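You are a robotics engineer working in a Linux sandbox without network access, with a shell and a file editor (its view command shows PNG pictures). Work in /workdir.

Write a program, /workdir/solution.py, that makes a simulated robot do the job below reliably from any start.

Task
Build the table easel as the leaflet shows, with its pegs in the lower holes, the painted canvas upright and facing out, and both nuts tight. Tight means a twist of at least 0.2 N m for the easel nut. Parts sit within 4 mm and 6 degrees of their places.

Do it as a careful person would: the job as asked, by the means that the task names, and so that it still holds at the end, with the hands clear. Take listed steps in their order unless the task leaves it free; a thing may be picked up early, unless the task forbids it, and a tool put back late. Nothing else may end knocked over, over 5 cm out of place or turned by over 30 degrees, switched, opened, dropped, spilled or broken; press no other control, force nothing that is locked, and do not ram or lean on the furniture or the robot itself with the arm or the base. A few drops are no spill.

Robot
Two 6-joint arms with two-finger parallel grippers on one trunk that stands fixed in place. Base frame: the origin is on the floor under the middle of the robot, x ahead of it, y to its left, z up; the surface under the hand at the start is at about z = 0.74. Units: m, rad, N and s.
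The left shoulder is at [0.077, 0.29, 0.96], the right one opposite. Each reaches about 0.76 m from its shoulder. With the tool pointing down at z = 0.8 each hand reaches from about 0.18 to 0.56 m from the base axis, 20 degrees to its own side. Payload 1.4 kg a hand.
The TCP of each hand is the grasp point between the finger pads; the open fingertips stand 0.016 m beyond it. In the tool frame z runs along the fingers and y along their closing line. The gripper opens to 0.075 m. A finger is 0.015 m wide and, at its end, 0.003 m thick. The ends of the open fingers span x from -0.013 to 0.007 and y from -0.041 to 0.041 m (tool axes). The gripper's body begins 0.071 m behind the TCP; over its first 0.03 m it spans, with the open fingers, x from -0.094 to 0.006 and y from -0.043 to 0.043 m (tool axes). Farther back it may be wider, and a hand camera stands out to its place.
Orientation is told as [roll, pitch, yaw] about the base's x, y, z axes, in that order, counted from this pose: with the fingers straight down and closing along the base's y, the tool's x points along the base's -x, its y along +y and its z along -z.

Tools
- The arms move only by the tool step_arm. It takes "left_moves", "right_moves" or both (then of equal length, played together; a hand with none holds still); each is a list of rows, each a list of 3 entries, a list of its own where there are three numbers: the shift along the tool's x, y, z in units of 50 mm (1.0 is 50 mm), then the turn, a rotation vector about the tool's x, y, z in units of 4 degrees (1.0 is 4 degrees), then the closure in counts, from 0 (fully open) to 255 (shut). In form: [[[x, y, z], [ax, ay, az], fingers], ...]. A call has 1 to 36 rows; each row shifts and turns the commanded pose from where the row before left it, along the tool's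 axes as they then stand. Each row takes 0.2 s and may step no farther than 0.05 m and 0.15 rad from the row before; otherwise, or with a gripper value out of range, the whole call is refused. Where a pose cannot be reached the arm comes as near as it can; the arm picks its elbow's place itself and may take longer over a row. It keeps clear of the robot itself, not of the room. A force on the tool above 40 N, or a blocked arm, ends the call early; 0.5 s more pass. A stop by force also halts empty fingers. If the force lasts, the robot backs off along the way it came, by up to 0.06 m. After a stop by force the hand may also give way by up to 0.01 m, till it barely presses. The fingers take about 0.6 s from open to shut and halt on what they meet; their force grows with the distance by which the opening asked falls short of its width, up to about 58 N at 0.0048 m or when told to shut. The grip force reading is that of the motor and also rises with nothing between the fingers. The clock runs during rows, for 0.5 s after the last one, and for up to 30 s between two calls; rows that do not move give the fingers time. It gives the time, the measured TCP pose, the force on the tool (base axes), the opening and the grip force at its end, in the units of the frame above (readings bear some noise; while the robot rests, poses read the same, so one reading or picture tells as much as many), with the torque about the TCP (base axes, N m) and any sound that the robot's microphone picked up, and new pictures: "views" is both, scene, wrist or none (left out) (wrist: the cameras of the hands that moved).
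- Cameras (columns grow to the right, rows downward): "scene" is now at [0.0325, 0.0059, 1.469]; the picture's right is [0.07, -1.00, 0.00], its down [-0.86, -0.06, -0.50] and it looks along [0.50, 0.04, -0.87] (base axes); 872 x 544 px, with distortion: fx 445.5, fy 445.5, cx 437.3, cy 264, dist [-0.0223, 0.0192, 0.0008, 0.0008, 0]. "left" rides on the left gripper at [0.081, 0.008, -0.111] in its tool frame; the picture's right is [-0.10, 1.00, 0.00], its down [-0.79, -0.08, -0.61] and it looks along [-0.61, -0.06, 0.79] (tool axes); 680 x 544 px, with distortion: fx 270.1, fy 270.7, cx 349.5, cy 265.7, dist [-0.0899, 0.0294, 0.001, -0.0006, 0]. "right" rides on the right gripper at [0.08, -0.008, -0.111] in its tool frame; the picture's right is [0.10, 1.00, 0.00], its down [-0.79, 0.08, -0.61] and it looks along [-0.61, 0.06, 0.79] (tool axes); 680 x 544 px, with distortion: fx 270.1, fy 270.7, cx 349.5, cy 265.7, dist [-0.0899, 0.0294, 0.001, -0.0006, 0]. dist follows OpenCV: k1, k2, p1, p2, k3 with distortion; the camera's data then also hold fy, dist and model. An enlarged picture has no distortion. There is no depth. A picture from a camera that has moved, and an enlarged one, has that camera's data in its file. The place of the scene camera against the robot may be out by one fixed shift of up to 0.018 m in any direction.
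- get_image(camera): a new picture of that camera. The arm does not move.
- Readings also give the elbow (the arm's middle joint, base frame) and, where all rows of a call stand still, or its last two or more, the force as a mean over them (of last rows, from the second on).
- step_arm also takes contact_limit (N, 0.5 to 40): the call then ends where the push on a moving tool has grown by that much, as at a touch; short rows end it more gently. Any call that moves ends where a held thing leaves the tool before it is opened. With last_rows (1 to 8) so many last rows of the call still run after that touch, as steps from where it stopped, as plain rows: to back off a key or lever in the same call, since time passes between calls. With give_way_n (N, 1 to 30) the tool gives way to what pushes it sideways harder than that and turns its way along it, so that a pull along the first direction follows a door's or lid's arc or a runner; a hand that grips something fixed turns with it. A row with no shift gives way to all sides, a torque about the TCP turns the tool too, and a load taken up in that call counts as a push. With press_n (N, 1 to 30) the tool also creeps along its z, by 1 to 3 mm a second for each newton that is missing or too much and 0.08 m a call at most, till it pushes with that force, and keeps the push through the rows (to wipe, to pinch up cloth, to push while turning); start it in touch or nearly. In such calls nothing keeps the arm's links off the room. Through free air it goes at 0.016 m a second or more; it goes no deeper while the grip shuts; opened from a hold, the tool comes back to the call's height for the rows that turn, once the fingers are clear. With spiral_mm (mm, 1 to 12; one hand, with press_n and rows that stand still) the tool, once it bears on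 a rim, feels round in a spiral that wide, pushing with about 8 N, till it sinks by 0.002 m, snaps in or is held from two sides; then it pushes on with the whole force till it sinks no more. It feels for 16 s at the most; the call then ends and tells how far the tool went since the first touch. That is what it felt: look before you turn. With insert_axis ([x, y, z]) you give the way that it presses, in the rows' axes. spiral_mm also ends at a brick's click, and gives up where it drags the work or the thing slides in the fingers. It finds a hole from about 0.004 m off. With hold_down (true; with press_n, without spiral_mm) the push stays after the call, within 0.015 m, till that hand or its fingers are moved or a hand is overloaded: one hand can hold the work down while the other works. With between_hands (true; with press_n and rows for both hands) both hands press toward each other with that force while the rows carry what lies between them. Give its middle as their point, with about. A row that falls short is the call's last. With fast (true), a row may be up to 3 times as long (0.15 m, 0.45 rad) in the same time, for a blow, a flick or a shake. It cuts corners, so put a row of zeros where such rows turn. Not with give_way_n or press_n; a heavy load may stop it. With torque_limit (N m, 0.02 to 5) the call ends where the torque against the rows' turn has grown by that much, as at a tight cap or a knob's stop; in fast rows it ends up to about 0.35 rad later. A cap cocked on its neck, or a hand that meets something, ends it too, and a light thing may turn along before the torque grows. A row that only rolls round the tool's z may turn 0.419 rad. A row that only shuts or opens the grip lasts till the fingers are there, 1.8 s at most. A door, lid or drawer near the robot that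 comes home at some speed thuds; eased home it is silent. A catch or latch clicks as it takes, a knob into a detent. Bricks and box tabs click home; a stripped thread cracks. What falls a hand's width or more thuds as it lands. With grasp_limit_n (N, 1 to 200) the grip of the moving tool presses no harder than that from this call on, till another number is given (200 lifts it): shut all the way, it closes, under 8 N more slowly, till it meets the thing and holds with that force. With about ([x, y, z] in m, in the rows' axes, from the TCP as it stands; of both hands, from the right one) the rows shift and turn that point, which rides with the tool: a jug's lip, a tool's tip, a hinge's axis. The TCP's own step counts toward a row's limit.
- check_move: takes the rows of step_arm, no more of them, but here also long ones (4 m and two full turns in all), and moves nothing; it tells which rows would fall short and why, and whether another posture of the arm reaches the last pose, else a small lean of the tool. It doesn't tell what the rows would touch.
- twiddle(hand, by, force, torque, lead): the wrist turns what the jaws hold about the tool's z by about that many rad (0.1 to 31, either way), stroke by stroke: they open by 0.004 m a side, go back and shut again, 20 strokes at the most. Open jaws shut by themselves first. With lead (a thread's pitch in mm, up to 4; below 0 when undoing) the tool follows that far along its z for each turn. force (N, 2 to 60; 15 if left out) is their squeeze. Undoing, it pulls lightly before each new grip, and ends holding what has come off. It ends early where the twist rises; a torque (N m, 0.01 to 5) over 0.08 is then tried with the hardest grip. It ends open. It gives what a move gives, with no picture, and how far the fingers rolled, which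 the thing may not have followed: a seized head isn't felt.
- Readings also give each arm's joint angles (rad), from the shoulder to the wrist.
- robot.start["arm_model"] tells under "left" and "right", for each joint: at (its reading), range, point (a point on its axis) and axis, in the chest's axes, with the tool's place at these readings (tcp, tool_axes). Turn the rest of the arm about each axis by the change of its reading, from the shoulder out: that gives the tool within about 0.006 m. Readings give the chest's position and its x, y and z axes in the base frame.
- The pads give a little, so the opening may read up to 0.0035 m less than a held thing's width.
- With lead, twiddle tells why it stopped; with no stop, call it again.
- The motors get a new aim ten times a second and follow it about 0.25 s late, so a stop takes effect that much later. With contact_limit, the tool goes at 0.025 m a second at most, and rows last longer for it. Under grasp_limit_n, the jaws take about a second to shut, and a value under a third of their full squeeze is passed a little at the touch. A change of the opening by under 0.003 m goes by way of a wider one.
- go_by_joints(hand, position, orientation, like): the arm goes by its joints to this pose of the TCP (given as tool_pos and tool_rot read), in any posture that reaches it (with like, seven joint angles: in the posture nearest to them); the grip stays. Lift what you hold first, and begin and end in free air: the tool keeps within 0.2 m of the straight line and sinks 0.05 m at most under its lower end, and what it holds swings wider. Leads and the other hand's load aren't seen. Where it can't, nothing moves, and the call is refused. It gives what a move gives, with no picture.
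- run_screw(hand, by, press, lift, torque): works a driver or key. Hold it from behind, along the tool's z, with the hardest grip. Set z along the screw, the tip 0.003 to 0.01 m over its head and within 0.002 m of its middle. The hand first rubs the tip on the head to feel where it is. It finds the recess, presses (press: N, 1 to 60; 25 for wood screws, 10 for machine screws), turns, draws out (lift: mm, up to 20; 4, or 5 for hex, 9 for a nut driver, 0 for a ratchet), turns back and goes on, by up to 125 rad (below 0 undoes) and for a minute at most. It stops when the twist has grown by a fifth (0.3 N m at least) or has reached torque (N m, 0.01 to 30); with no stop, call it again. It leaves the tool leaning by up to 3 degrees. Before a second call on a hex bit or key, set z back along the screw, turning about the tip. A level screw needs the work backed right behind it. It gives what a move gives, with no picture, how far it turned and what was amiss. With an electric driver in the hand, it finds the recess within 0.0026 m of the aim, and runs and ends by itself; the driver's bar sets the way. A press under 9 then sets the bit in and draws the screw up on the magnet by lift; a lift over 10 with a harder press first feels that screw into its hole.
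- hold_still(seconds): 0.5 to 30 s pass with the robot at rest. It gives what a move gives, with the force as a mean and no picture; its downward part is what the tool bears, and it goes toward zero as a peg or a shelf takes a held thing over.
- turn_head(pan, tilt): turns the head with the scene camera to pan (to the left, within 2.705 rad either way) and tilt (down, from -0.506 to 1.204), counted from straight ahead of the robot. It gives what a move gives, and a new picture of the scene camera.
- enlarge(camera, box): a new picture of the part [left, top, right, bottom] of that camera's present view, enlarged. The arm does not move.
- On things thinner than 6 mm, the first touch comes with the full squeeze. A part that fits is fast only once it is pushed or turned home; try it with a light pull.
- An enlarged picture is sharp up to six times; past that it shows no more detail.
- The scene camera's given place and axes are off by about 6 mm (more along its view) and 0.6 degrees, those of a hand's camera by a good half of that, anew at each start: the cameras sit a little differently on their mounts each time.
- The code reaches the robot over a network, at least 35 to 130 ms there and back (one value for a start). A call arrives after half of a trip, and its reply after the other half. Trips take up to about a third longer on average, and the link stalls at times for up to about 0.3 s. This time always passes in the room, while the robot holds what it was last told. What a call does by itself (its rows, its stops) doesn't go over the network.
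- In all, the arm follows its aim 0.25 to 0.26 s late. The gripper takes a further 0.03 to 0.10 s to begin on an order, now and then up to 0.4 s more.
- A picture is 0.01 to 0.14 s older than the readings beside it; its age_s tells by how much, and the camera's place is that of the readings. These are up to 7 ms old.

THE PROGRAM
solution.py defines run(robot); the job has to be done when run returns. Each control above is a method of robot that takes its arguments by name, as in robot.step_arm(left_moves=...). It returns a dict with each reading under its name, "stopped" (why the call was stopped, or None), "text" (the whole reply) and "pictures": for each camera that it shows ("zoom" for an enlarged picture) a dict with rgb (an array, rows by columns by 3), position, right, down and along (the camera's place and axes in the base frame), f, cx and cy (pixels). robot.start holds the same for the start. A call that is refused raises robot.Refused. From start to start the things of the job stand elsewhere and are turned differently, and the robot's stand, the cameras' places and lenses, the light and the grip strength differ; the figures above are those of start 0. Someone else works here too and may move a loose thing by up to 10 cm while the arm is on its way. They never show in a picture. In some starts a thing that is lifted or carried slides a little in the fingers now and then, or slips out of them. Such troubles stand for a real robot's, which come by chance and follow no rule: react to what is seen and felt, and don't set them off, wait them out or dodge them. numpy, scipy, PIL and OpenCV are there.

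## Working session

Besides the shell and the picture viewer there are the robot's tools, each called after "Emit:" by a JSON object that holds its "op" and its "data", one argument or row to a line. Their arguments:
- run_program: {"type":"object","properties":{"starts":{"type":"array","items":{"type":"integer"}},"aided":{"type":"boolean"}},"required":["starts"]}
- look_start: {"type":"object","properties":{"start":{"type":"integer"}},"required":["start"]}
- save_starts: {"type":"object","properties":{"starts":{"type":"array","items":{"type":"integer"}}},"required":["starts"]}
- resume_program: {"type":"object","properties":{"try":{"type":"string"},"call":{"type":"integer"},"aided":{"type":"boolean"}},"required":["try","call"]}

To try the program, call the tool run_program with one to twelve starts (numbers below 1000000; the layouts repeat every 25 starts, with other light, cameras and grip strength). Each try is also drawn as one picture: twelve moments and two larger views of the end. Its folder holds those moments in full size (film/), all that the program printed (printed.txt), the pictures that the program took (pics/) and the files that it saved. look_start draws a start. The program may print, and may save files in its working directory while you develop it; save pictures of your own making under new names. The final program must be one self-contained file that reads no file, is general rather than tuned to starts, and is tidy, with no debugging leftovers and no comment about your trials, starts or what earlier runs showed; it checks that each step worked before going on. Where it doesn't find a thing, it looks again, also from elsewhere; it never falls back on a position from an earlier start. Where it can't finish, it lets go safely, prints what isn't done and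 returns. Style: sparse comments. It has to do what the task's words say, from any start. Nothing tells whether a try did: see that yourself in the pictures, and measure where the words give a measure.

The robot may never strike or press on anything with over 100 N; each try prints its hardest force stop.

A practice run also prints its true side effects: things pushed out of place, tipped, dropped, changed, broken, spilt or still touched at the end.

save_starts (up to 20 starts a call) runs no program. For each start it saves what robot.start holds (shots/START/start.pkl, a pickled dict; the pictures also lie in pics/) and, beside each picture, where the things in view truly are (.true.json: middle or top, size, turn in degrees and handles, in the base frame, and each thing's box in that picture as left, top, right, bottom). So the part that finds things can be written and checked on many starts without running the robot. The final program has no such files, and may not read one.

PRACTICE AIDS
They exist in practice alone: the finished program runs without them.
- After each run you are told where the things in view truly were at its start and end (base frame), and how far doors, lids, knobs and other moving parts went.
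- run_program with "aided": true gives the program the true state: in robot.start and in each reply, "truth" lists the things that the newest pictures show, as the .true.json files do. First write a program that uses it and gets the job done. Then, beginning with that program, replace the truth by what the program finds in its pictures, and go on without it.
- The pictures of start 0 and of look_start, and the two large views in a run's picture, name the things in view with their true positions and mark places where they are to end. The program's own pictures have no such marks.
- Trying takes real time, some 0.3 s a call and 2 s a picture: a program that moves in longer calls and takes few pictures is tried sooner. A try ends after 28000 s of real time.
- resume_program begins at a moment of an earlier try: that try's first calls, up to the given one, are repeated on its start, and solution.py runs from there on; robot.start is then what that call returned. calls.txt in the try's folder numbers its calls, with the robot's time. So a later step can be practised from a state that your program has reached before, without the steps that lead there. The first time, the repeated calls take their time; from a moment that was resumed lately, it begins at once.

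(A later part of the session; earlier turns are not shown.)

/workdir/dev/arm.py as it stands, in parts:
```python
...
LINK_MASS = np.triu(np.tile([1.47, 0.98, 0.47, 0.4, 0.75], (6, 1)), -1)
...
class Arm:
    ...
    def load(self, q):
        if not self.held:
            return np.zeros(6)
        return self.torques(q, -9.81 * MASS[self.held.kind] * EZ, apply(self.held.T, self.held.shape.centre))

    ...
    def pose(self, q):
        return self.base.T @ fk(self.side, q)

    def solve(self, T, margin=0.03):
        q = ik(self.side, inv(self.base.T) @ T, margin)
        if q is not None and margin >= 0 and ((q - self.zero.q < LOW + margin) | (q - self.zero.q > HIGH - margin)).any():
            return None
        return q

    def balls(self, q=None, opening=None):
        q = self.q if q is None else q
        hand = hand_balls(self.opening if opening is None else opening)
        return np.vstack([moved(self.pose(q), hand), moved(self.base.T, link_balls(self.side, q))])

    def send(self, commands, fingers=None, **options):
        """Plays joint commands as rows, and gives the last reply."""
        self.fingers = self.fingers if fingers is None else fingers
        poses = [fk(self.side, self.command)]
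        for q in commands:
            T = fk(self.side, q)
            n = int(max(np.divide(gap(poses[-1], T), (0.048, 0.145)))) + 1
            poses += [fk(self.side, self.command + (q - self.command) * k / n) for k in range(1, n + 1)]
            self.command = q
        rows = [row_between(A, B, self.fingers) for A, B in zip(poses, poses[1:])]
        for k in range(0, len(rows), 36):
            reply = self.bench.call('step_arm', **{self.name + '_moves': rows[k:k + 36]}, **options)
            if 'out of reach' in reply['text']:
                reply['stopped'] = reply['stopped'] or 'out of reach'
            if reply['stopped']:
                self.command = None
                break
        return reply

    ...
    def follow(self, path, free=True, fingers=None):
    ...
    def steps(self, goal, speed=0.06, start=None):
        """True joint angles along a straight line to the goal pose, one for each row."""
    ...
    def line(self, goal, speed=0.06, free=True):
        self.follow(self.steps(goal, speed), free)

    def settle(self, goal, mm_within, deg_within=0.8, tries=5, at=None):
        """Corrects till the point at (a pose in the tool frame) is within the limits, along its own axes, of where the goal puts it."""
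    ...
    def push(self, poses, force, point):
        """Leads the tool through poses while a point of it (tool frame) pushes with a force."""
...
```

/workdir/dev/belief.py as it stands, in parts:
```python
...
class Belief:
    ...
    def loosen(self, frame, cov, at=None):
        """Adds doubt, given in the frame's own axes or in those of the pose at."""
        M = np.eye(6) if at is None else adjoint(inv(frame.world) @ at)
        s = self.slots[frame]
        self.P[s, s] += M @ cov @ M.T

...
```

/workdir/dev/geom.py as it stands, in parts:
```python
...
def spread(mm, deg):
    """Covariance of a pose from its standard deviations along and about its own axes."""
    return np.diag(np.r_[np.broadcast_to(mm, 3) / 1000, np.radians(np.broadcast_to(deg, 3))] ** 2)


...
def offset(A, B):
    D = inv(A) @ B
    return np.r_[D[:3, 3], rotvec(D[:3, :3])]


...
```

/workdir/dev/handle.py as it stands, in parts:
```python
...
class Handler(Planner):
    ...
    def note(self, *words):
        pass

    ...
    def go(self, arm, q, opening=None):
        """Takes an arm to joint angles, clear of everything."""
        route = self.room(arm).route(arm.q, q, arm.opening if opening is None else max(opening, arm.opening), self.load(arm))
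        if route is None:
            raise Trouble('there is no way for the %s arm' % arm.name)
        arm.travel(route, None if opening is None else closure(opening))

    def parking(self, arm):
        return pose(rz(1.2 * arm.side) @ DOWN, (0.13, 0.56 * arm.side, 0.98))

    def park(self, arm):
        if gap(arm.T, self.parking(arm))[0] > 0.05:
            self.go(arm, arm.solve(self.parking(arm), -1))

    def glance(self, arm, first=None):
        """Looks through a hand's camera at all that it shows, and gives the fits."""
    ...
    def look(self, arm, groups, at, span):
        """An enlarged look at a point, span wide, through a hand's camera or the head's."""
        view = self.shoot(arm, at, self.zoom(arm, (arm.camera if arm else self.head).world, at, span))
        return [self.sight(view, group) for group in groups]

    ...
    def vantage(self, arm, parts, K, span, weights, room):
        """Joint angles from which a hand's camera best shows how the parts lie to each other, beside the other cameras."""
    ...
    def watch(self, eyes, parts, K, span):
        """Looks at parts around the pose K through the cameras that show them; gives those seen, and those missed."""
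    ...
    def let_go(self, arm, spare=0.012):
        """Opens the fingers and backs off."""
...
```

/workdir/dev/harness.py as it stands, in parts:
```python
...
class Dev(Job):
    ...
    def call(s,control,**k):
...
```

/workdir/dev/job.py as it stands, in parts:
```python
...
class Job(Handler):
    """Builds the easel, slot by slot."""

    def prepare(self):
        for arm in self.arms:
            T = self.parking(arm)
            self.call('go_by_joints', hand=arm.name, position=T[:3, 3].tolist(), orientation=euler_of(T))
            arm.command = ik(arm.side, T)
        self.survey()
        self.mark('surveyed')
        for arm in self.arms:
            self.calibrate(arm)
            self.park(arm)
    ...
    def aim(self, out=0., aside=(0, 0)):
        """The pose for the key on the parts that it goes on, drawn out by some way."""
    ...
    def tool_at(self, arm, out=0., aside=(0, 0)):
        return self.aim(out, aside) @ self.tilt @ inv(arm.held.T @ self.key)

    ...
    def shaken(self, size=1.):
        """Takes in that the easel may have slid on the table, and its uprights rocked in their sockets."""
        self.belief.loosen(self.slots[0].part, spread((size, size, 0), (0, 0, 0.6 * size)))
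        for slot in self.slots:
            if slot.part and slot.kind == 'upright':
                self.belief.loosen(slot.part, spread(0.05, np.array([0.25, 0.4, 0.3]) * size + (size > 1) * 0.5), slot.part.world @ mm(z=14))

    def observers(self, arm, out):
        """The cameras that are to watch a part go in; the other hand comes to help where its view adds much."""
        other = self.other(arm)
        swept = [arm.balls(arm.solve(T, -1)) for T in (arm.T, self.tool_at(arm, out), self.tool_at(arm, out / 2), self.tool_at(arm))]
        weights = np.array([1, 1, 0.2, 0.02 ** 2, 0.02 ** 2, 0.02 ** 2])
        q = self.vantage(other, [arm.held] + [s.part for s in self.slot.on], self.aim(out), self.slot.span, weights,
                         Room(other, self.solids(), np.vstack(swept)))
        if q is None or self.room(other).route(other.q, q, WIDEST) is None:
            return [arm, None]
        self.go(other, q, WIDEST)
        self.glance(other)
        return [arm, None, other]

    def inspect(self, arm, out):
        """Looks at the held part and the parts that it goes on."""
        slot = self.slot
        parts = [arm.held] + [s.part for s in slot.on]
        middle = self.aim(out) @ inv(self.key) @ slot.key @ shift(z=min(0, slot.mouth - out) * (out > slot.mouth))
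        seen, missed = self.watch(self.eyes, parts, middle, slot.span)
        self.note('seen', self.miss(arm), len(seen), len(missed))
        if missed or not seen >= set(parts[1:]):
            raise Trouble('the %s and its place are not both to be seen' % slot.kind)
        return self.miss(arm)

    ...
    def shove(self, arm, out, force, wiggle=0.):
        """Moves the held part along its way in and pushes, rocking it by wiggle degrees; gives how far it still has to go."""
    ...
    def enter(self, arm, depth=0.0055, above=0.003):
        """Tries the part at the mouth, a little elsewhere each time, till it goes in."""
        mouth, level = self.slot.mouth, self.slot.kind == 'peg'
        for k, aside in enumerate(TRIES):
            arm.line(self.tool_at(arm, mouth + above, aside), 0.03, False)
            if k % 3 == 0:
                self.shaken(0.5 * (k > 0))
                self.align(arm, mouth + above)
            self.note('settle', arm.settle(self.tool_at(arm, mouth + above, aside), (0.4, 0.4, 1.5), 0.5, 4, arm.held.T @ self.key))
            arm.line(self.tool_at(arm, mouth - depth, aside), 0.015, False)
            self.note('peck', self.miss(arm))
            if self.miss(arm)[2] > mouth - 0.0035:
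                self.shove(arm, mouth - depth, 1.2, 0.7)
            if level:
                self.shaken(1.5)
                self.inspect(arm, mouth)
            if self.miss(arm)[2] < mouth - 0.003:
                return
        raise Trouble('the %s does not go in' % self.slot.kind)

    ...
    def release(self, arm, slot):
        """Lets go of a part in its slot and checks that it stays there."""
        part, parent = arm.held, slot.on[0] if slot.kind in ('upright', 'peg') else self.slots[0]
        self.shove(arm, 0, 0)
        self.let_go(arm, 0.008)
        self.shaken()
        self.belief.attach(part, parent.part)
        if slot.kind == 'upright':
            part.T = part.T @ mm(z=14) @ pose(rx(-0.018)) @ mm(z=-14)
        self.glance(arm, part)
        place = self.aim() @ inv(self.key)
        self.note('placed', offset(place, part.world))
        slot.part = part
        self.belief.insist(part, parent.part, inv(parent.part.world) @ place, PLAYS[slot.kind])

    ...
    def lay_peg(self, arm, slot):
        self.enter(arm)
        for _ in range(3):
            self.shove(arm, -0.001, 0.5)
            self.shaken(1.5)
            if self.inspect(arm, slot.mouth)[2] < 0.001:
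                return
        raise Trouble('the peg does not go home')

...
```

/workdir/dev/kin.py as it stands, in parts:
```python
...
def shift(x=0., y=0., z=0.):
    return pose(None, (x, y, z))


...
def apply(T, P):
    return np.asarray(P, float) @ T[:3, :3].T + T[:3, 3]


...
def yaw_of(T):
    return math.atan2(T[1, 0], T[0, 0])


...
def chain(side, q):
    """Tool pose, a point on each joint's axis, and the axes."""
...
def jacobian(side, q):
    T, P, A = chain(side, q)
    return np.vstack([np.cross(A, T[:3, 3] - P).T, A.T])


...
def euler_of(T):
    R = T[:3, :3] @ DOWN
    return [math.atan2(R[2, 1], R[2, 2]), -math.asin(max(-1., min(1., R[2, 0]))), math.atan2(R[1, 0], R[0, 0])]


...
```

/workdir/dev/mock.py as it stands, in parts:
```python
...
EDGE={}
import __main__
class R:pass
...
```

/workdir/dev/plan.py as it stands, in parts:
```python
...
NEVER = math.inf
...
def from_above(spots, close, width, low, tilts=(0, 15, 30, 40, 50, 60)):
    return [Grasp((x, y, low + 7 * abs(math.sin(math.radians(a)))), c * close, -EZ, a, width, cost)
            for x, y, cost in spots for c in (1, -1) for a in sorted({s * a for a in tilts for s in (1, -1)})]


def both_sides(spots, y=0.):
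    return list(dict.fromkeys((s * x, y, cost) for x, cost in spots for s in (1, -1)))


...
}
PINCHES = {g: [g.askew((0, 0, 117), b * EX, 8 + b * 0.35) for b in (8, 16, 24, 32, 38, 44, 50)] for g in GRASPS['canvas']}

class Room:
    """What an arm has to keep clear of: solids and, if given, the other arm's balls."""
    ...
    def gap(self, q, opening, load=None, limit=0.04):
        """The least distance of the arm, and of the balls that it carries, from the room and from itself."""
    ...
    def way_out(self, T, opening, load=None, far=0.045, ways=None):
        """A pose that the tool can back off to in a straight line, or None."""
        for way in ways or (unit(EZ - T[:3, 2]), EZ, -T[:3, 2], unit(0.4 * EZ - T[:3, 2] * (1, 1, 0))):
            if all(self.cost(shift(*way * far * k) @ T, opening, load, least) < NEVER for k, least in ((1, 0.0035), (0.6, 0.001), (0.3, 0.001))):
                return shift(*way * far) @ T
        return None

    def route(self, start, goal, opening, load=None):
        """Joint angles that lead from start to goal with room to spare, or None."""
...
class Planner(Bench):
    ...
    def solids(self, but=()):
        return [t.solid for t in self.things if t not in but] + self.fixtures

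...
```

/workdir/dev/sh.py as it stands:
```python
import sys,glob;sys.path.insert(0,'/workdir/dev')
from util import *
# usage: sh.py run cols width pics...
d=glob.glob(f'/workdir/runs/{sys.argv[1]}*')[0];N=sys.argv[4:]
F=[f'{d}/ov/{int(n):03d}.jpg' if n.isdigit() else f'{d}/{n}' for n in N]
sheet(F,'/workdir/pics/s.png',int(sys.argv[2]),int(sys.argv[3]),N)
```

View /workdir/pics/s.png

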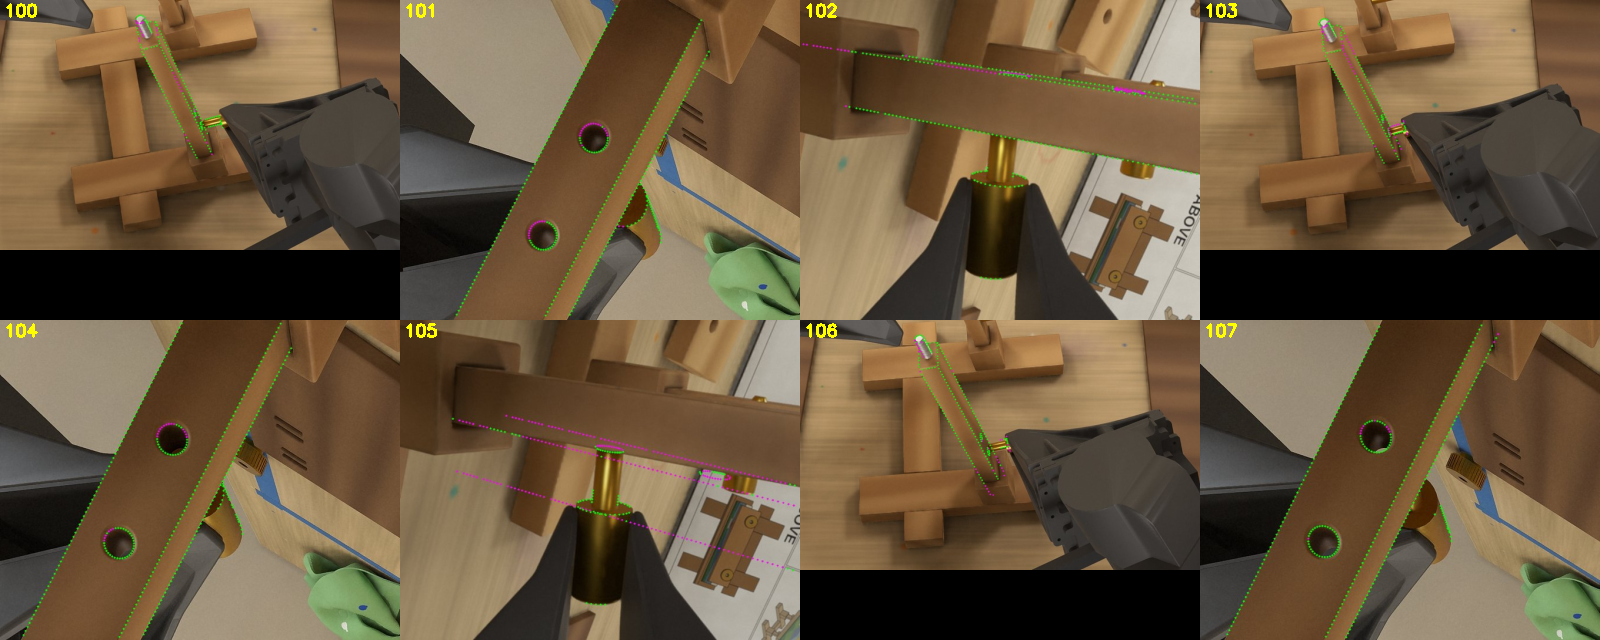

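```bash
cd /workdir/dev; python - <<'E'
s=open('plan.py').read()
s=s.replace('''PINCHES = {''','''PRESSES = [g for a in np.arange(0, 3.1, np.pi / 6)
           for g in from_above(both_sides([(0, 0), (25, 0.1), (60, 0.3), (88, 0.7)]) + both_sides([(60, 0.5)], 34) + both_sides([(60, 0.7)], -105),
                               rz(a) @ EY, 0, 18, (0, 15, 30, 45))]
PINCHES = {''')
open('plan.py','w').write(s)
s=open('job.py').read()
s=s.replace('''    def observers(self, arm, out):
        """The cameras that are to watch a part go in; the other hand comes to help where its view adds much."""
        other = self.other(arm)
        swept = [arm.balls(arm.solve(T, -1)) for T in (arm.T, self.tool_at(arm, out), self.tool_at(arm, out / 2), self.tool_at(arm))]
        weights = np.array([1, 1, 0.2, 0.02 ** 2, 0.02 ** 2, 0.02 ** 2])
        q = self.vantage(other, [arm.held] + [s.part for s in self.slot.on], self.aim(out), self.slot.span, weights,
                         Room(other, self.solids(), np.vstack(swept)))
''','''    def beside(self, arm, poses):
        """The room that is left for the other arm while this one goes through some poses."""
        swept = [arm.balls(q) for q in (arm.solve(T, -1) for T in [arm.T] + poses) if q is not None]
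        return Room(self.other(arm), self.solids(), np.vstack(swept))

    def steady(self, room, force):
        """Holds the easel down by its base, with shut fingers."""
        arm, easel = room.arm, self.easel
        costs = [(room.cost(shift(z=0.005) @ easel @ g.T, 0) + g.cost, k) for k, g in enumerate(PRESSES)]
        for cost, k in sorted(costs)[:30]:
            T = shift(z=0.005) @ easel @ PRESSES[k].T
            above = room.way_out(T, 0) if cost < NEVER and room.gap(arm.solve(T), 0) > 0.002 else None
            if above is not None and self.room(arm).route(arm.q, arm.solve(above), arm.opening) is not None:
                break
        else:
            return False
        self.note('steady', arm.name, cost, PRESSES[k].T[:3, 3], PRESSES[k].T[:3, 2])
        self.go(arm, arm.solve(above), 0.004)
        self.glance(arm)
        T = self.easel @ PRESSES[k].T
        arm.line(shift(z=0.006) @ T)
        arm.settle(shift(z=0.004) @ T, 1.5, 1, 2)
        arm.push([T] * 2, -0.3 * force * EZ, FINGERTIP)
        arm.push([T] * 2, -force * EZ, FINGERTIP)
        self.note('presses', offset(T, arm.T), arm.force)
        self.pressing = arm
        return True

    def unsteady(self):
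        arm, self.pressing = self.pressing, None
        if arm:
            arm.push([arm.T] * 2, 0 * EZ, FINGERTIP)
            T = shift(z=0.005) @ arm.T
            away = self.room(arm).way_out(T, 0)
            arm.follow(arm.steps(T) + arm.steps(T @ shift(z=-0.04) if away is None else away, start=T))

    def observers(self, arm, out):
        """The cameras that are to watch a part go in; the other hand comes to help where its view adds much."""
        other, room = self.other(arm), self.beside(arm, [self.tool_at(arm, z) for z in (out, out / 2, 0)])
        if self.slot.kind == 'peg' and self.steady(room, 8):
            return [arm, None, other]
        weights = np.array([1, 1, 0.2, 0.02 ** 2, 0.02 ** 2, 0.02 ** 2])
        q = self.vantage(other, [arm.held] + [s.part for s in self.slot.on], self.aim(out), self.slot.span, weights, room)
''')
s=s.replace('''    """Builds the easel, slot by slot."""
''','''    """Builds the easel, slot by slot."""

    pressing = None
''')
s=s.replace('''TRIES = ''','''FINGERTIP = (-0.003, 0, 0.016)
TRIES = ''')
s=s.replace('''                self.shove(arm, mouth - depth, 1.2, 0.7)
''','''                self.shove(arm, mouth - depth, 2.5 if self.pressing else 1.2, 0.7)
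''')
s=s.replace('''            self.shove(arm, -0.001, 0.5)
''','''            self.shove(arm, -0.001, (0.5, 2, 3)[_], _)
''')
s=s.replace('''        self.let_go(arm, 0.008)
        self.shaken()
''','''        self.let_go(arm, 0.008)
        self.unsteady()
        self.shaken()
''')
s=s.replace('''        if missed or not seen >= set(parts[1:]):
''','''        if missed - {arm.held}:
            self.relocate()
            seen, missed = self.watch(self.eyes, parts, middle, slot.span)
        if missed or not seen >= set(parts[1:]):
''')
s=s.replace('''    def beside(self''','''    def relocate(self):
        """Finds the easel again after it may have been pushed some way."""
        self.belief.loosen(self.slots[0].part, spread((10, 10, 0), (0, 0, 5)))
        built = [s.part for s in self.slots if s.part]
        good = self.look(None, [built], apply(self.easel, (0, -0.04, 0.06)), 0.4)[0].good
        self.note('relocate', good, self.easel[:3, 3], yaw_of(self.easel))
        return good

    def beside(self''')
open('job.py','w').write(s)
E
echo "021_start5 322" > resume.txt
```

```text
(no output)
```

Emit:
{"op": "resume_program", "data": {
  "try": "021_start5",
  "call": 322
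}}

```text
start 5: the program ran to its end; ended at 619 s after 30 calls; force stops 0; side effects: easel rail is still touched; easel post1 is still touched; easel peg2 is still touched; picture: runs/022_start5/film.png
truly, at the start (base frame, m): easel cross rail middle [0.496, 0.03, 0.749], turned 90.0 degrees; easel foot middle [0.317, 0.004, 0.766], turned 164.0 degrees; easel upright middle [0.328, 0.307, 0.76], turned -2.0 degrees; ledge peg middle [0.317, -0.274, 0.752], turned -90.0 degrees; easel foot middle [0.375, -0.195, 0.772], turned 70.0 degrees; easel upright middle [0.378, 0.306, 0.76], turned -2.0 degrees; ledge peg middle [0.317, -0.329, 0.752], turned -90.0 degrees; easel ledge middle [0.576, 0.379, 0.76], turned -170.0 degrees; painted canvas middle [0.548, -0.245, 0.81], turned -90.0 degrees; easel head rail middle [0.576, 0.123, 0.751], turned 87.0 degrees; easel nut middle [0.435, 0.047, 0.747], turned 119.0 degrees; easel nut middle [0.274, -0.394, 0.747], turned -92.0 degrees; canvas board middle [0.43, -0.245, 0.758], turned -90.0 degrees; upright board middle [0.453, 0.303, 0.747], turned -92.0 degrees
truly, at the end (base frame, m): easel cross rail middle [0.391, 0.061, 0.749], turned -170.0 degrees; easel foot middle [0.457, 0.035, 0.766], turned 11.0 degrees; easel upright middle [0.334, 0.015, 0.878], turned 11.0 degrees; ledge peg middle [0.462, 0.015, 0.825], turned 17.0 degrees; easel foot middle [0.338, 0.014, 0.767], turned 10.0 degrees; easel upright middle [0.457, 0.036, 0.877], turned 11.0 degrees; ledge peg middle [0.34, -0.005, 0.827], turned 41.0 degrees; easel ledge middle [0.576, 0.379, 0.76], turned -170.0 degrees; painted canvas middle [0.548, -0.245, 0.81], turned -90.0 degrees; easel head rail middle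 [0.576, 0.123, 0.751], turned 87.0 degrees; easel nut middle [0.427, 0.492, 0.747], turned 0.0 degrees; upright board middle [0.453, 0.303, 0.747], turned -92.0 degrees; canvas board middle [0.43, -0.245, 0.758], turned -90.0 degrees; table easel leaflet middle [0.79, 0.025, 0.873], turned -92.0 degrees
^^^^^^^^^^^
  File "/workdir/dev/job.py", line 177, in inspect
    raise Trouble('the %s and its place are not both to be seen' % slot.kind)
arm.Trouble: the peg and its place are not both to be seen

end 352 618 s sim, 129 s real
```

```bash
cd /workdir/runs/022_start5; grep -v "^ *File\|^    " log.txt | cut -c1-170| head -50; tail -32 all.txt | grep pic | cut -c1-120; cd /workdir; L=$(ls runs/022_start5/ov | tail -12 | sed 's/.jpg//'); python dev/sh.py 022 4 400 $L
```

```text
322 567s RESUMED 021_start5 322
325 578s steady left 0.2541 [0.0256 0.0011 0.036 ] [-0.1294 -0.2241 -0.9659]
333 596s presses [-2.0 -0.4 0.7|0.3 -0.6 -0.0] [-0.5  0.8  7.5]
333 596s MARK over peg
336 598s seen [-0.0 -0.5 15.8|-0.2 -0.1 -0.4] 2 0
340 603s settle [-1.2 -3.8 0.6|-0.4 -0.0 -0.8]
341 604s peck [2.0 -3.3 13.1|-0.8 -1.2 -0.3]
342 608s shove 7.5 2.5 0.7 [2.4 -1.0 10.8|-0.4 -0.7 -0.1] [ 0.1 -3.1  1.5]
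344 608s seen [1.3 -1.4 14.5|1.8 0.1 1.4] 2 0
349 614s settle [-1.2 -1.6 0.3|-0.2 0.1 -0.3]
350 615s peck [2.2 -0.4 11.5|-0.4 -0.9 0.2]
351 618s shove 7.5 2.5 0.7 [-1.5 0.4 3.1|0.2 1.1 -0.2] [-0.4 -0.7  0.1]
352 618s seen [0.7 0.3 0.6|-1.0 1.6 -2.4] 1 1
352 618s Traceback (most recent call last):
arm.Trouble: the peg and its place are not both to be seen

352 618s MARK failed
343 608s   pic 101 peg OK n48 q1.00 c0.3 [0.6 -0.2 -0.3|0.1 0.0 -0.0]
343 608s   pic 101 upright OK n274 q0.85 c9.1 [-1.0 1.4 0.5|-2.3 1.3 -0.6]
344 608s   pic 102 peg OK n23 q0.73 c0.3 [-0.8 0.1 1.1|0.0 0.0 -0.0]
344 608s   pic 102 upright OK n197 q0.83 c1.8 [0.3 -0.4 0.7|-0.1 0.2 -0.2]
352 618s   pic 103 peg BAD n22 q0.33 c3.3 [2.1 -1.0 -1.1|0.1 -0.0 0.4]
352 618s   pic 103 upright OK n286 q0.84 c9.7 [-0.4 -0.8 0.4|1.4 -2.4 -0.6]
```

View /workdir/pics/s.png

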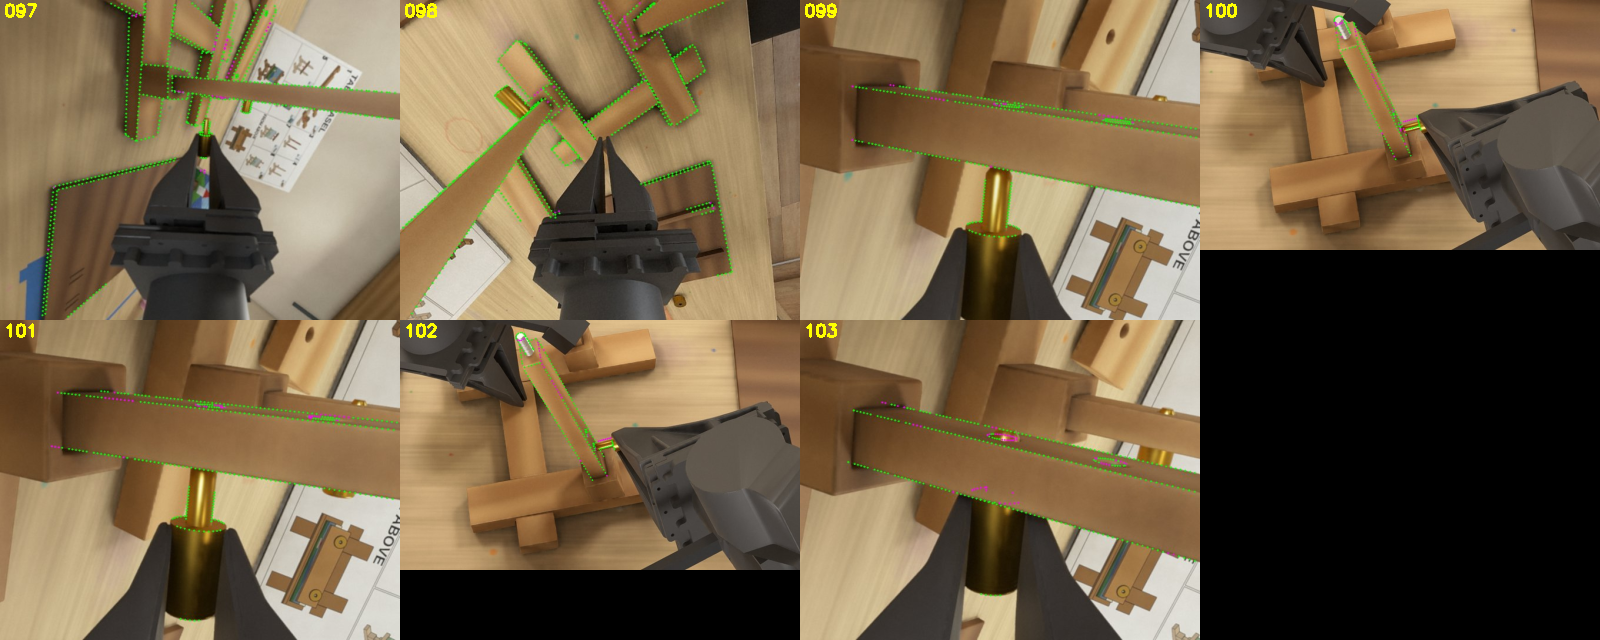

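```bash
cd /workdir/runs/022_start5; awk '/^--- 33[3-9] |^--- 34[0-9] /{p=1} /^--- 35/{p=0} p' replies.txt | grep -E "^---|right_(joint|tool_pos|wrist_force|moment)|right h" | cut -c1-200 | paste - - - - - | sed 's/right_//g; s/step_arm//'; tail -3 calls.txt | cut -c1-300
```

```text
--- 333 	tool_pos: [0.3394, -0.0472, 0.836]	wrist_force: [0.5, -0.2, -0.4]	moment: [-0.01, 0.01, -0.01]	joint angles: [0.744, 0.297, 0.0, 2.786, -0.897, 1.843, 1.749]
--- 334 	tool_pos: [0.3367, -0.0299, 0.8341]	wrist_force: [0.8, -0.4, 0.6]	moment: [0.06, -0.02, 0.04]	joint angles: [0.806, 0.326, 0.0, 2.744, -0.874, 1.897, 1.789]
--- 337 	tool_pos: [0.3375, -0.0308, 0.8338]	wrist_force: [-0.2, 0.3, 0.9]	moment: [0.01, 0.04, 0.0]	joint angles: [0.801, 0.328, 0.0, 2.744, -0.874, 1.894, 1.785]
--- 338 	tool_pos: [0.3366, -0.0315, 0.832]	wrist_force: [0.1, 0.1, 0.2]	moment: [-0.05, -0.02, 0.01]	joint angles: [0.801, 0.332, 0.0, 2.745, -0.878, 1.894, 1.785]
--- 339 	tool_pos: [0.3364, -0.032, 0.8318]	wrist_force: [0.4, 1.0, -1.0]	moment: [0.01, 0.0, 0.0]	joint angles: [0.801, 0.332, 0.0, 2.747, -0.878, 1.894, 1.785]
--- 340 	tool_pos: [0.3368, -0.0325, 0.8319]	wrist_force: [-0.3, 0.6, -1.0]	moment: [0.01, 0.02, -0.02]	joint angles: [0.799, 0.332, 0.0, 2.747, -0.878, 1.892, 1.784]
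--- 341 	tool_pos: [0.3379, -0.0272, 0.8312]	wrist_force: [-0.9, -2.7, 1.1]	moment: [0.02, -0.01, 0.02]	joint angles: [0.826, 0.349, 0.0, 2.73, -0.874, 1.934, 1.803]
--- 342 	tool_pos: [0.3371, -0.0235, 0.8328]	wrist_force: [0.1, -3.1, 1.5]	moment: [-0.01, 0.0, -0.04]	joint angles: [0.826, 0.347, 0.0, 2.726, -0.881, 1.916, 1.796]
--- 345 	tool_pos: [0.3377, -0.0249, 0.836]	wrist_force: [0.0, -0.9, -1.8]	moment: [0.01, 0.02, 0.04]	joint angles: [0.836, 0.295, 0.0, 2.7, -0.761, 1.95, 1.798]
--- 346 	tool_pos: [0.3384, -0.0262, 0.8342]	wrist_force: [-0.4, 0.5, 2.1]	moment: [-0.04, 0.0, 0.0]	joint angles: [0.831, 0.3, 0.0, 2.7, -0.763, 1.944, 1.798]
--- 347 	tool_pos: [0.3386, -0.026, 0.8358]	wrist_force: [0.2, 1.2, -2.0]	moment: [0.02, 0.02, -0.01]	joint angles: [0.829, 0.297, 0.0, 2.702, -0.764, 1.943, 1.798]
--- 348 	tool_pos: [0.3368, -0.027, 0.8347]	wrist_force: [0.4, 1.3, 0.3]	moment: [0.01, 0.0, -0.03]	joint angles: [0.831, 0.297, 0.0, 2.709, -0.768, 1.941, 1.798]
--- 349 	tool_pos: [0.3371, -0.0272, 0.8348]	wrist_force: [-0.4, -0.3, -0.6]	moment: [-0.05, 0.0, -0.03]	joint angles: [0.829, 0.297, 0.0, 2.709, -0.768, 1.941, 1.798]
350 614.8 s step_arm
351 618.4 s step_arm
352 618.5 s enlarge
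```

```bash
cd /workdir; cat > solution.py <<'E'
import sys;sys.path.insert(0,'/workdir/dev')
from harness import *
def run(robot):
    j=Dev(robot);rng=np.random.default_rng(0);out=[]
    for arm in j.arms:
        T=j.parking(arm);j.call('go_by_joints',hand=arm.name,position=T[:3,3].tolist(),orientation=euler_of(T));arm.command=ik(arm.side,T)
    for arm in j.arms:
        n=0
        while n<9:
            R=rz(rng.uniform(-1,.2)*arm.side)@ry(rng.uniform(-1.1,.3))@rx(rng.uniform(-.6,.6))@rz(rng.uniform(-1.5,1.5))@DOWN
            q=arm.solve(pose(R,(rng.uniform(.33,.48),rng.uniform(-.05,.1)*arm.side,rng.uniform(.87,1.02))),.1)
            if q is None or j.room(arm).gap(q,WIDEST)<.035 or arm.balls(q)[:,2].min()<.84:continue
            try:j.go(arm,q)
            except Trouble: continue
            n+=1;c0=arm.command.copy();D=[(arm.command.copy(),arm.read.copy(),0)]
            for k in range(16):
                mode=k%4
                c=arm.read+rng.choice([-1,1],6)*(FRICTION+rng.uniform(-.002,.014,6))
                rows=[c,c] if mode<3 else [arm.command+(c-arm.command)*t for t in (.25,.5,.75,1,1)]
                arm.send(rows);D.append((c.copy(),arm.read.copy(),mode))
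            out.append((arm.side,D))
        j.park(arm)
    pickle.dump(out,open('fr.pkl','wb'))
E
```

```text
(no output)
```

Emit:
{"op": "run_program", "data": {
  "starts": [5]
}}

```text
start 5: the program ran to its end; ended at 457 s after 315 calls; force stops 0; side effects: none; picture: runs/023_start5/film.png
truly, at the start (base frame, m): easel cross rail middle [0.496, 0.03, 0.749], turned 90.0 degrees; easel foot middle [0.317, 0.004, 0.766], turned 164.0 degrees; easel upright middle [0.328, 0.307, 0.76], turned -2.0 degrees; ledge peg middle [0.317, -0.274, 0.752], turned -90.0 degrees; easel foot middle [0.375, -0.195, 0.772], turned 70.0 degrees; easel upright middle [0.378, 0.306, 0.76], turned -2.0 degrees; ledge peg middle [0.317, -0.329, 0.752], turned -90.0 degrees; easel ledge middle [0.576, 0.379, 0.76], turned -170.0 degrees; painted canvas middle [0.548, -0.245, 0.81], turned -90.0 degrees; easel head rail middle [0.576, 0.123, 0.751], turned 87.0 degrees; easel nut middle [0.435, 0.047, 0.747], turned 119.0 degrees; easel nut middle [0.274, -0.394, 0.747], turned -92.0 degrees; canvas board middle [0.43, -0.245, 0.758], turned -90.0 degrees; upright board middle [0.453, 0.303, 0.747], turned -92.0 degrees
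truly, at the end (base frame, m): easel cross rail middle [0.496, 0.03, 0.749], turned 90.0 degrees; easel foot middle [0.317, 0.004, 0.766], turned 164.0 degrees; easel upright middle [0.328, 0.307, 0.76], turned -2.0 degrees; ledge peg middle [0.317, -0.274, 0.752], turned -90.0 degrees; easel foot middle [0.375, -0.195, 0.772], turned 70.0 degrees; easel upright middle [0.378, 0.306, 0.76], turned -2.0 degrees; ledge peg middle [0.317, -0.329, 0.752], turned -90.0 degrees; easel ledge middle [0.576, 0.379, 0.76], turned -170.0 degrees; painted canvas middle [0.548, -0.245, 0.81], turned -90.0 degrees; easel head rail middle [0.576, 0.123, 0.751], turned 87.0 degrees; easel nut middle [0.435, 0.047, 0.747], turned 119.0 degrees; easel nut middle [0.274, -0.394, 0.747], turned -92.0 degrees; green rag middle [0.373, -0.693, 0.758], its own corners [[0.306, -0.754, 0.743], [0.342, -0.682, 0.741], [0.403, -0.565, 0.741], [0.364, -0.74, 0.744]], 27% lying open
```

```bash
cd /workdir; export OMP_NUM_THREADS=1; cat > /tmp/fr.py <<'E'
import sys;sys.path.insert(0,'/workdir/dev')
from arm import *
import pickle
np.set_printoptions(precision=1,suppress=True,linewidth=190)
o=pickle.load(open('/workdir/runs/023_start5/fr.pkl','rb'))
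def grav(side,q):
    T,P,A=chain(side,q)
    c=np.array([(P[1]+P[2])/2,(P[2]+P[3])/2,P[3],P[4],apply(T,(-.04,0,-.1))]);m=LINK_MASS@c-LINK_MASS.sum(1)[:,None]*P
    return 9.81*(A[:,1]*m[:,0]-A[:,0]*m[:,1])
R=[]
for pi,(side,D) in enumerate(o):
    for (c0,r0,_),(c,r,m) in zip(D,D[1:]):
        R.append(np.c_[(c-r0)*1e3,(r-r0)*1e3,(c-r)*1e3,grav(side,r),np.full(6,m),np.full(6,pi),np.full(6,side)])
R=np.array(R)
if __name__=='__main__':
    im=np.full((840,1500,3),255,np.uint8)
    for j in range(6):
        ox,oy=250+500*(j%3),210+420*(j//3)
        for v in range(-25,26,5):
            cv2.line(im,(ox+9*v,oy-200),(ox+9*v,oy+200),(235,235,235) if v else (150,150,150));cv2.line(im,(ox-240,oy-9*v),(ox+240,oy-9*v),(235,235,235) if v else (150,150,150))
        g=np.abs(R[:,j,3]);g=(g-g.min())/(np.ptp(g)+1e-9)
        for r,k in zip(R[:,j],g):
            cv2.circle(im,(int(ox+9*r[0]),int(oy-9*r[2])),3 if r[6]>0 else 2,(int(255*(1-k)),0,int(255*k)),-1 if r[4]<3 else 1)
        cv2.putText(im,'j%d load %.2f..%.2f'%(j+1,R[:,j,3].min(),R[:,j,3].max()),(ox-230,oy-180),0,.6,(0,0,0))
    cv2.imwrite('pics/s.png',im)
E
python /tmp/fr.py
```

```text
(no output)
```

View /workdir/pics/s.png

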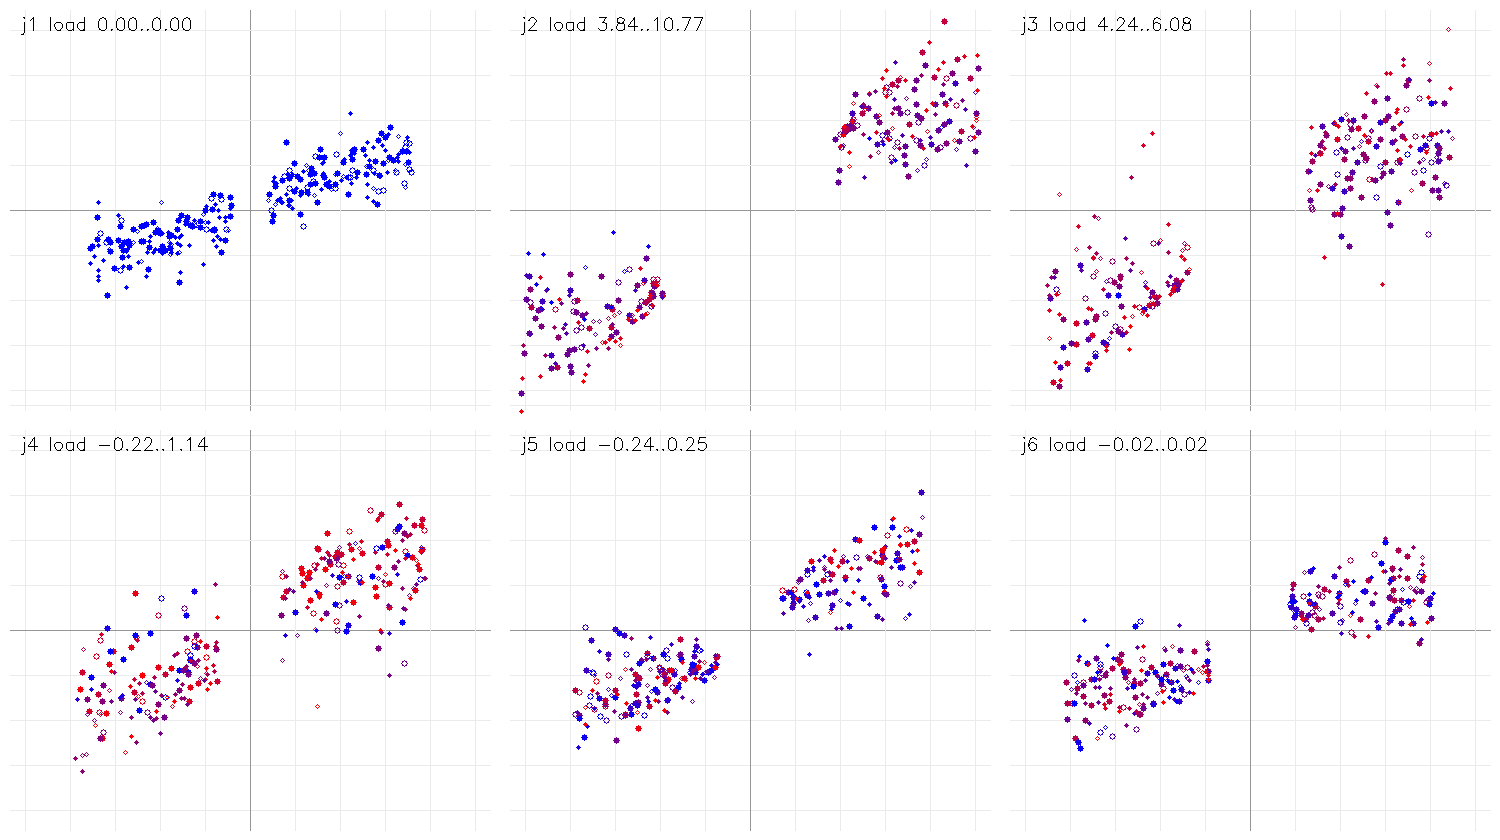

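```bash
cd /workdir; export OMP_NUM_THREADS=1; cat > /tmp/fr2.py <<'E'
import sys;sys.path.insert(0,'/tmp')
from fr import *
np.set_printoptions(precision=2)
off,lag,g=R[:,:,0],R[:,:,2],R[:,:,3]
prev=np.array([(c0-r0)*1e3 for side,D in o for (c0,r0,_) in D[:-1]])
Q=np.array([r for side,D in o for (c0,r,_) in D[1:]]);side=R[:,0,6]
res=np.zeros_like(lag);res0=res.copy()
for j in range(6):
    s=np.sign(off[:,j])
    X0=np.c_[s,s*0+1];w=np.linalg.lstsq(X0,lag[:,j],rcond=None)[0];res0[:,j]=lag[:,j]-X0@w
    X=np.c_[s,s*np.abs(g[:,j]),s*side,s*0+1,g[:,j],side,off,prev]
    w=np.linalg.lstsq(X,lag[:,j],rcond=None)[0];res[:,j]=lag[:,j]-X@w
    print(j+1,'sd0 %.1f sd %.1f'%(res0[:,j].std(),res[:,j].std()),w[:6],w[6:12],w[12:])
print(np.corrcoef(res.T))
for r in(res0,res):
    E=np.array([jacobian(int(s),q)@e for s,q,e in zip(side,Q,r)]);print('cart',E.std(0))
P=R[:,0,5]
print('per posture mean',np.array([res[P==k].mean(0) for k in range(18)]).std(0))
for k in (3,):
    for a,b,c in zip(off[P==k],R[P==k][:,:,1],lag[P==k]):print(np.round(a,1),np.round(b,1),np.round(c,1))
E
python /tmp/fr2.py
```

```text
1 sd0 2.3 sd 1.8 [ 0.92  0.   -0.21  0.27 -0.    0.16] [ 0.27  0.    0.01  0.01 -0.01  0.01] [ 0.11  0.01 -0.01  0.    0.01 -0.03]
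2 sd0 3.4 sd 2.8 [ 0.7   0.73  0.18 -1.07  0.02  0.24] [0.01 0.27 0.01 0.   0.01 0.02] [ 0.04 -0.08 -0.06 -0.05 -0.03 -0.01]
3 sd0 4.6 sd 4.1 [-1.39  1.03  0.34 -0.48 -0.15 -1.37] [-0.01 -0.02  0.28 -0.02 -0.03 -0.02] [ 0.03  0.02  0.   -0.05 -0.    0.01]
4 sd0 3.9 sd 3.3 [ 1.04  1.62 -0.33 -0.58  0.68  0.8 ] [0.02 0.02 0.02 0.31 0.01 0.01] [-0.03 -0.05 -0.07 -0.01  0.03 -0.03]
5 sd0 2.8 sd 2.3 [ 1.77  6.66  0.13  0.29 -2.21  0.31] [ 0.02  0.   -0.   -0.01  0.3  -0.  ] [-0.04 -0.03 -0.01 -0.02  0.02  0.06]
6 sd0 2.5 sd 2.3 [ 2.97 11.22  0.06 -0.98 -2.56 -0.05] [ 0.04  0.   -0.01 -0.02  0.02  0.13] [-0.06  0.01  0.01 -0.01  0.01  0.05]
[[ 1.    0.05  0.04 -0.08 -0.44 -0.38]
 [ 0.05  1.   -0.41  0.08  0.01 -0.01]
 [ 0.04 -0.41  1.   -0.58  0.06 -0.01]
 [-0.08  0.08 -0.58  1.    0.    0.08]
 [-0.44  0.01  0.06  0.    1.    0.26]
 [-0.38 -0.01 -0.01  0.08  0.26  1.  ]]
cart [1.01 1.04 1.57 3.33 4.09 2.99]
cart [0.86 0.75 1.22 2.48 3.   2.23]
per posture mean [0.72 1.05 2.21 1.48 0.57 0.73]
[ -5.5 -10.7  15.3   6.6  -4.6  16.9] [-3.5 -1.1  3.   0.2  0.1 13.6] [-2.  -9.6 12.3  6.3 -4.7  3.3]
[  6.4  15.3  15.7 -11.9  -9.2 -14.7] [  4.5   6.7  11.5  -6.9  -3.5 -11.4] [ 1.9  8.6  4.3 -5.  -5.6 -3.3]
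[ 12.   19.   11.9   8.4 -12.2 -14.3] [  7.8  11.8   6.6   1.6  -8.5 -11.6] [ 4.2  7.2  5.3  6.7 -3.7 -2.7]
[ 17.8  16.3  20.   -4.8 -17.5  19.6] [ 13.2   8.8  12.1  -1.7 -12.7  16.5] [ 4.6  7.5  7.9 -3.1 -4.8  3.1]
[ -4.9 -25.   20.9 -18.9 -13.2 -12.7] [ -4.9  -9.1  13.7 -12.2  -3.8  -5.2] [ -0.1 -16.    7.1  -6.7  -9.4  -7.5]
[ 16.9  16.5 -18.9  11.5  -6.4  -9.2] [ 10.5   5.3 -12.8   8.5  -2.6  -4.2] [ 6.5 11.3 -6.1  3.  -3.8 -5. ]
[ -8.9  21.7 -16.3  -8.7 -15.  -12.3] [-6.   9.8 -1.6 -4.4 -7.5 -2.9] [ -3.   11.9 -14.7  -4.2  -7.5  -9.3]
[ -6.2  11.9   9.7  10.4 -11.7   7.6] [-4.4  2.5  5.8  3.2 -2.2  3.6] [-1.7  9.4  3.9  7.2 -9.5  4. ]
[-10.1  19.  -18.1   5.9  -8.  -16.2] [-7.9  8.9 -0.4 -0.4 -1.6 -8.9] [ -2.3  10.1 -17.7   6.3  -6.4  -7.2]
[  8.5  14.4  10.2  13.9   7.7 -18.3] [ 5.6  4.7  0.1  9.2  3.8 -8.3] [  2.9   9.7  10.1   4.7   4.  -10. ]
[-12.1 -23.8   9.2   5.9   5.5   5.7] [-10.2 -11.8   6.9   1.    2.1   3.9] [ -1.8 -12.1   2.3   4.9   3.4   1.8]
[ 2.4 15.5 14.1 -7.  -9.2  8.1] [ 2.4  2.4 12.7 -4.6 -6.   4.3] [-0.1 13.1  1.4 -2.4 -3.2  3.8]
[  8.2 -19.3 -17.1  14.1   4.9 -13.8] [ 4.3 -7.9 -0.9 10.3  2.  -8.5] [  3.9 -11.4 -16.2   3.7   2.9  -5.3]
[  4.1  10.8 -11.7  18.3  11.1  18.8] [-3.4  1.6 -0.6 14.  10.7 20.3] [  7.5   9.2 -11.1   4.4   0.4  -1.5]
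[-13.3 -14.6 -20.7   7.8   3.6 -16. ] [ -9.4  -4.5  -5.5   3.9   0.1 -10.9] [ -4.  -10.1 -15.2   3.9   3.5  -5.1]
[ 11.4  11.3 -17.2   3.6   6.4  11.2] [ 7.   1.5 -1.2 -2.4  0.3 11.5] [  4.4   9.9 -16.    6.    6.1  -0.3]
```

```bash
cd /workdir; cat > solution.py <<'E'
import sys;sys.path.insert(0,'/workdir/dev')
from harness import *
def run(robot):
    j=Dev(robot);rng=np.random.default_rng(0)
    for arm in j.arms:
        T=j.parking(arm);j.call('go_by_joints',hand=arm.name,position=T[:3,3].tolist(),orientation=euler_of(T));arm.command=ik(arm.side,T)
    arm=j.arms[1]
    A=ik(-1,pose(rz(.6)@ry(-.5)@rx(.3)@DOWN,(.42,-.05,.92)))
    j.go(arm,A)
    def say(t,c):j.note(t,np.round((c-arm.read)*1e3,1).tolist())
    def approach(t):
        arm.send([A-.04]*2);arm.send([A-.02,A,A]);say(t,A)
    def byj(c):
        T=fk(-1,c);j.call('go_by_joints',hand='right',position=T[:3,3].tolist(),orientation=euler_of(T));arm.command=c
    for k in range(4):approach('plain')
    j.call('hold_still',seconds=3);say('still',A)
    arm.send([A]*3);say('zero rows',A)
    for k in range(4):
        for i in range(6):
            c=arm.read+rng.choice([-1,1],6)*(FRICTION+rng.uniform(-.002,.014,6));arm.send([c,c])
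        approach('after small')
    for k in range(4):
        byj(A-.04);byj(A);say('byj',A)
    approach('plain')
    for k in range(3):
        arm.send([A+rng.normal(0,.01,6) for i in range(30)]);approach('after 30 rows')
    for k in range(3):
        arm.send([A-.04]*2);arm.send([A-.04*t for t in np.linspace(1,0,30)]);say('slow',A)
    for k in range(12):
        c=A+.002*(k+1);arm.send([c,c]);say('creep',c)
    for k in range(12):
        c=A+.024+.002*(k+1);byj(c);say('creepj',c)
E
```

```text
(no output)
```

Emit:
{"op": "run_program", "data": {
  "starts": [5]
}}

```text
start 5: the program ran to its end; ended at 137 s after 94 calls; force stops 0; side effects: none; picture: runs/024_start5/film.png
truly, at the start (base frame, m): easel cross rail middle [0.496, 0.03, 0.749], turned 90.0 degrees; easel foot middle [0.317, 0.004, 0.766], turned 164.0 degrees; easel upright middle [0.328, 0.307, 0.76], turned -2.0 degrees; ledge peg middle [0.317, -0.274, 0.752], turned -90.0 degrees; easel foot middle [0.375, -0.195, 0.772], turned 70.0 degrees; easel upright middle [0.378, 0.306, 0.76], turned -2.0 degrees; ledge peg middle [0.317, -0.329, 0.752], turned -90.0 degrees; easel ledge middle [0.576, 0.379, 0.76], turned -170.0 degrees; painted canvas middle [0.548, -0.245, 0.81], turned -90.0 degrees; easel head rail middle [0.576, 0.123, 0.751], turned 87.0 degrees; easel nut middle [0.435, 0.047, 0.747], turned 119.0 degrees; easel nut middle [0.274, -0.394, 0.747], turned -92.0 degrees; canvas board middle [0.43, -0.245, 0.758], turned -90.0 degrees; upright board middle [0.453, 0.303, 0.747], turned -92.0 degrees
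truly, at the end (base frame, m): easel cross rail middle [0.496, 0.03, 0.749], turned 90.0 degrees; easel foot middle [0.317, 0.004, 0.766], turned 164.0 degrees; easel upright middle [0.328, 0.307, 0.76], turned -2.0 degrees; ledge peg middle [0.317, -0.274, 0.752], turned -90.0 degrees; easel foot middle [0.375, -0.195, 0.772], turned 70.0 degrees; easel upright middle [0.378, 0.306, 0.76], turned -2.0 degrees; ledge peg middle [0.317, -0.329, 0.752], turned -90.0 degrees; easel ledge middle [0.576, 0.379, 0.76], turned -170.0 degrees; painted canvas middle [0.548, -0.245, 0.81], turned -90.0 degrees; easel head rail middle [0.576, 0.123, 0.751], turned 87.0 degrees; easel nut middle [0.435, 0.047, 0.747], turned 119.0 degrees; easel nut middle [0.274, -0.394, 0.747], turned -92.0 degrees; canvas board middle [0.43, -0.245, 0.758], turned -90.0 degrees; upright board middle [0.453, 0.303, 0.747], turned -92.0 degrees; table easel leaflet middle [0.79, 0.025, 0.873], turned -92.0 degrees
```

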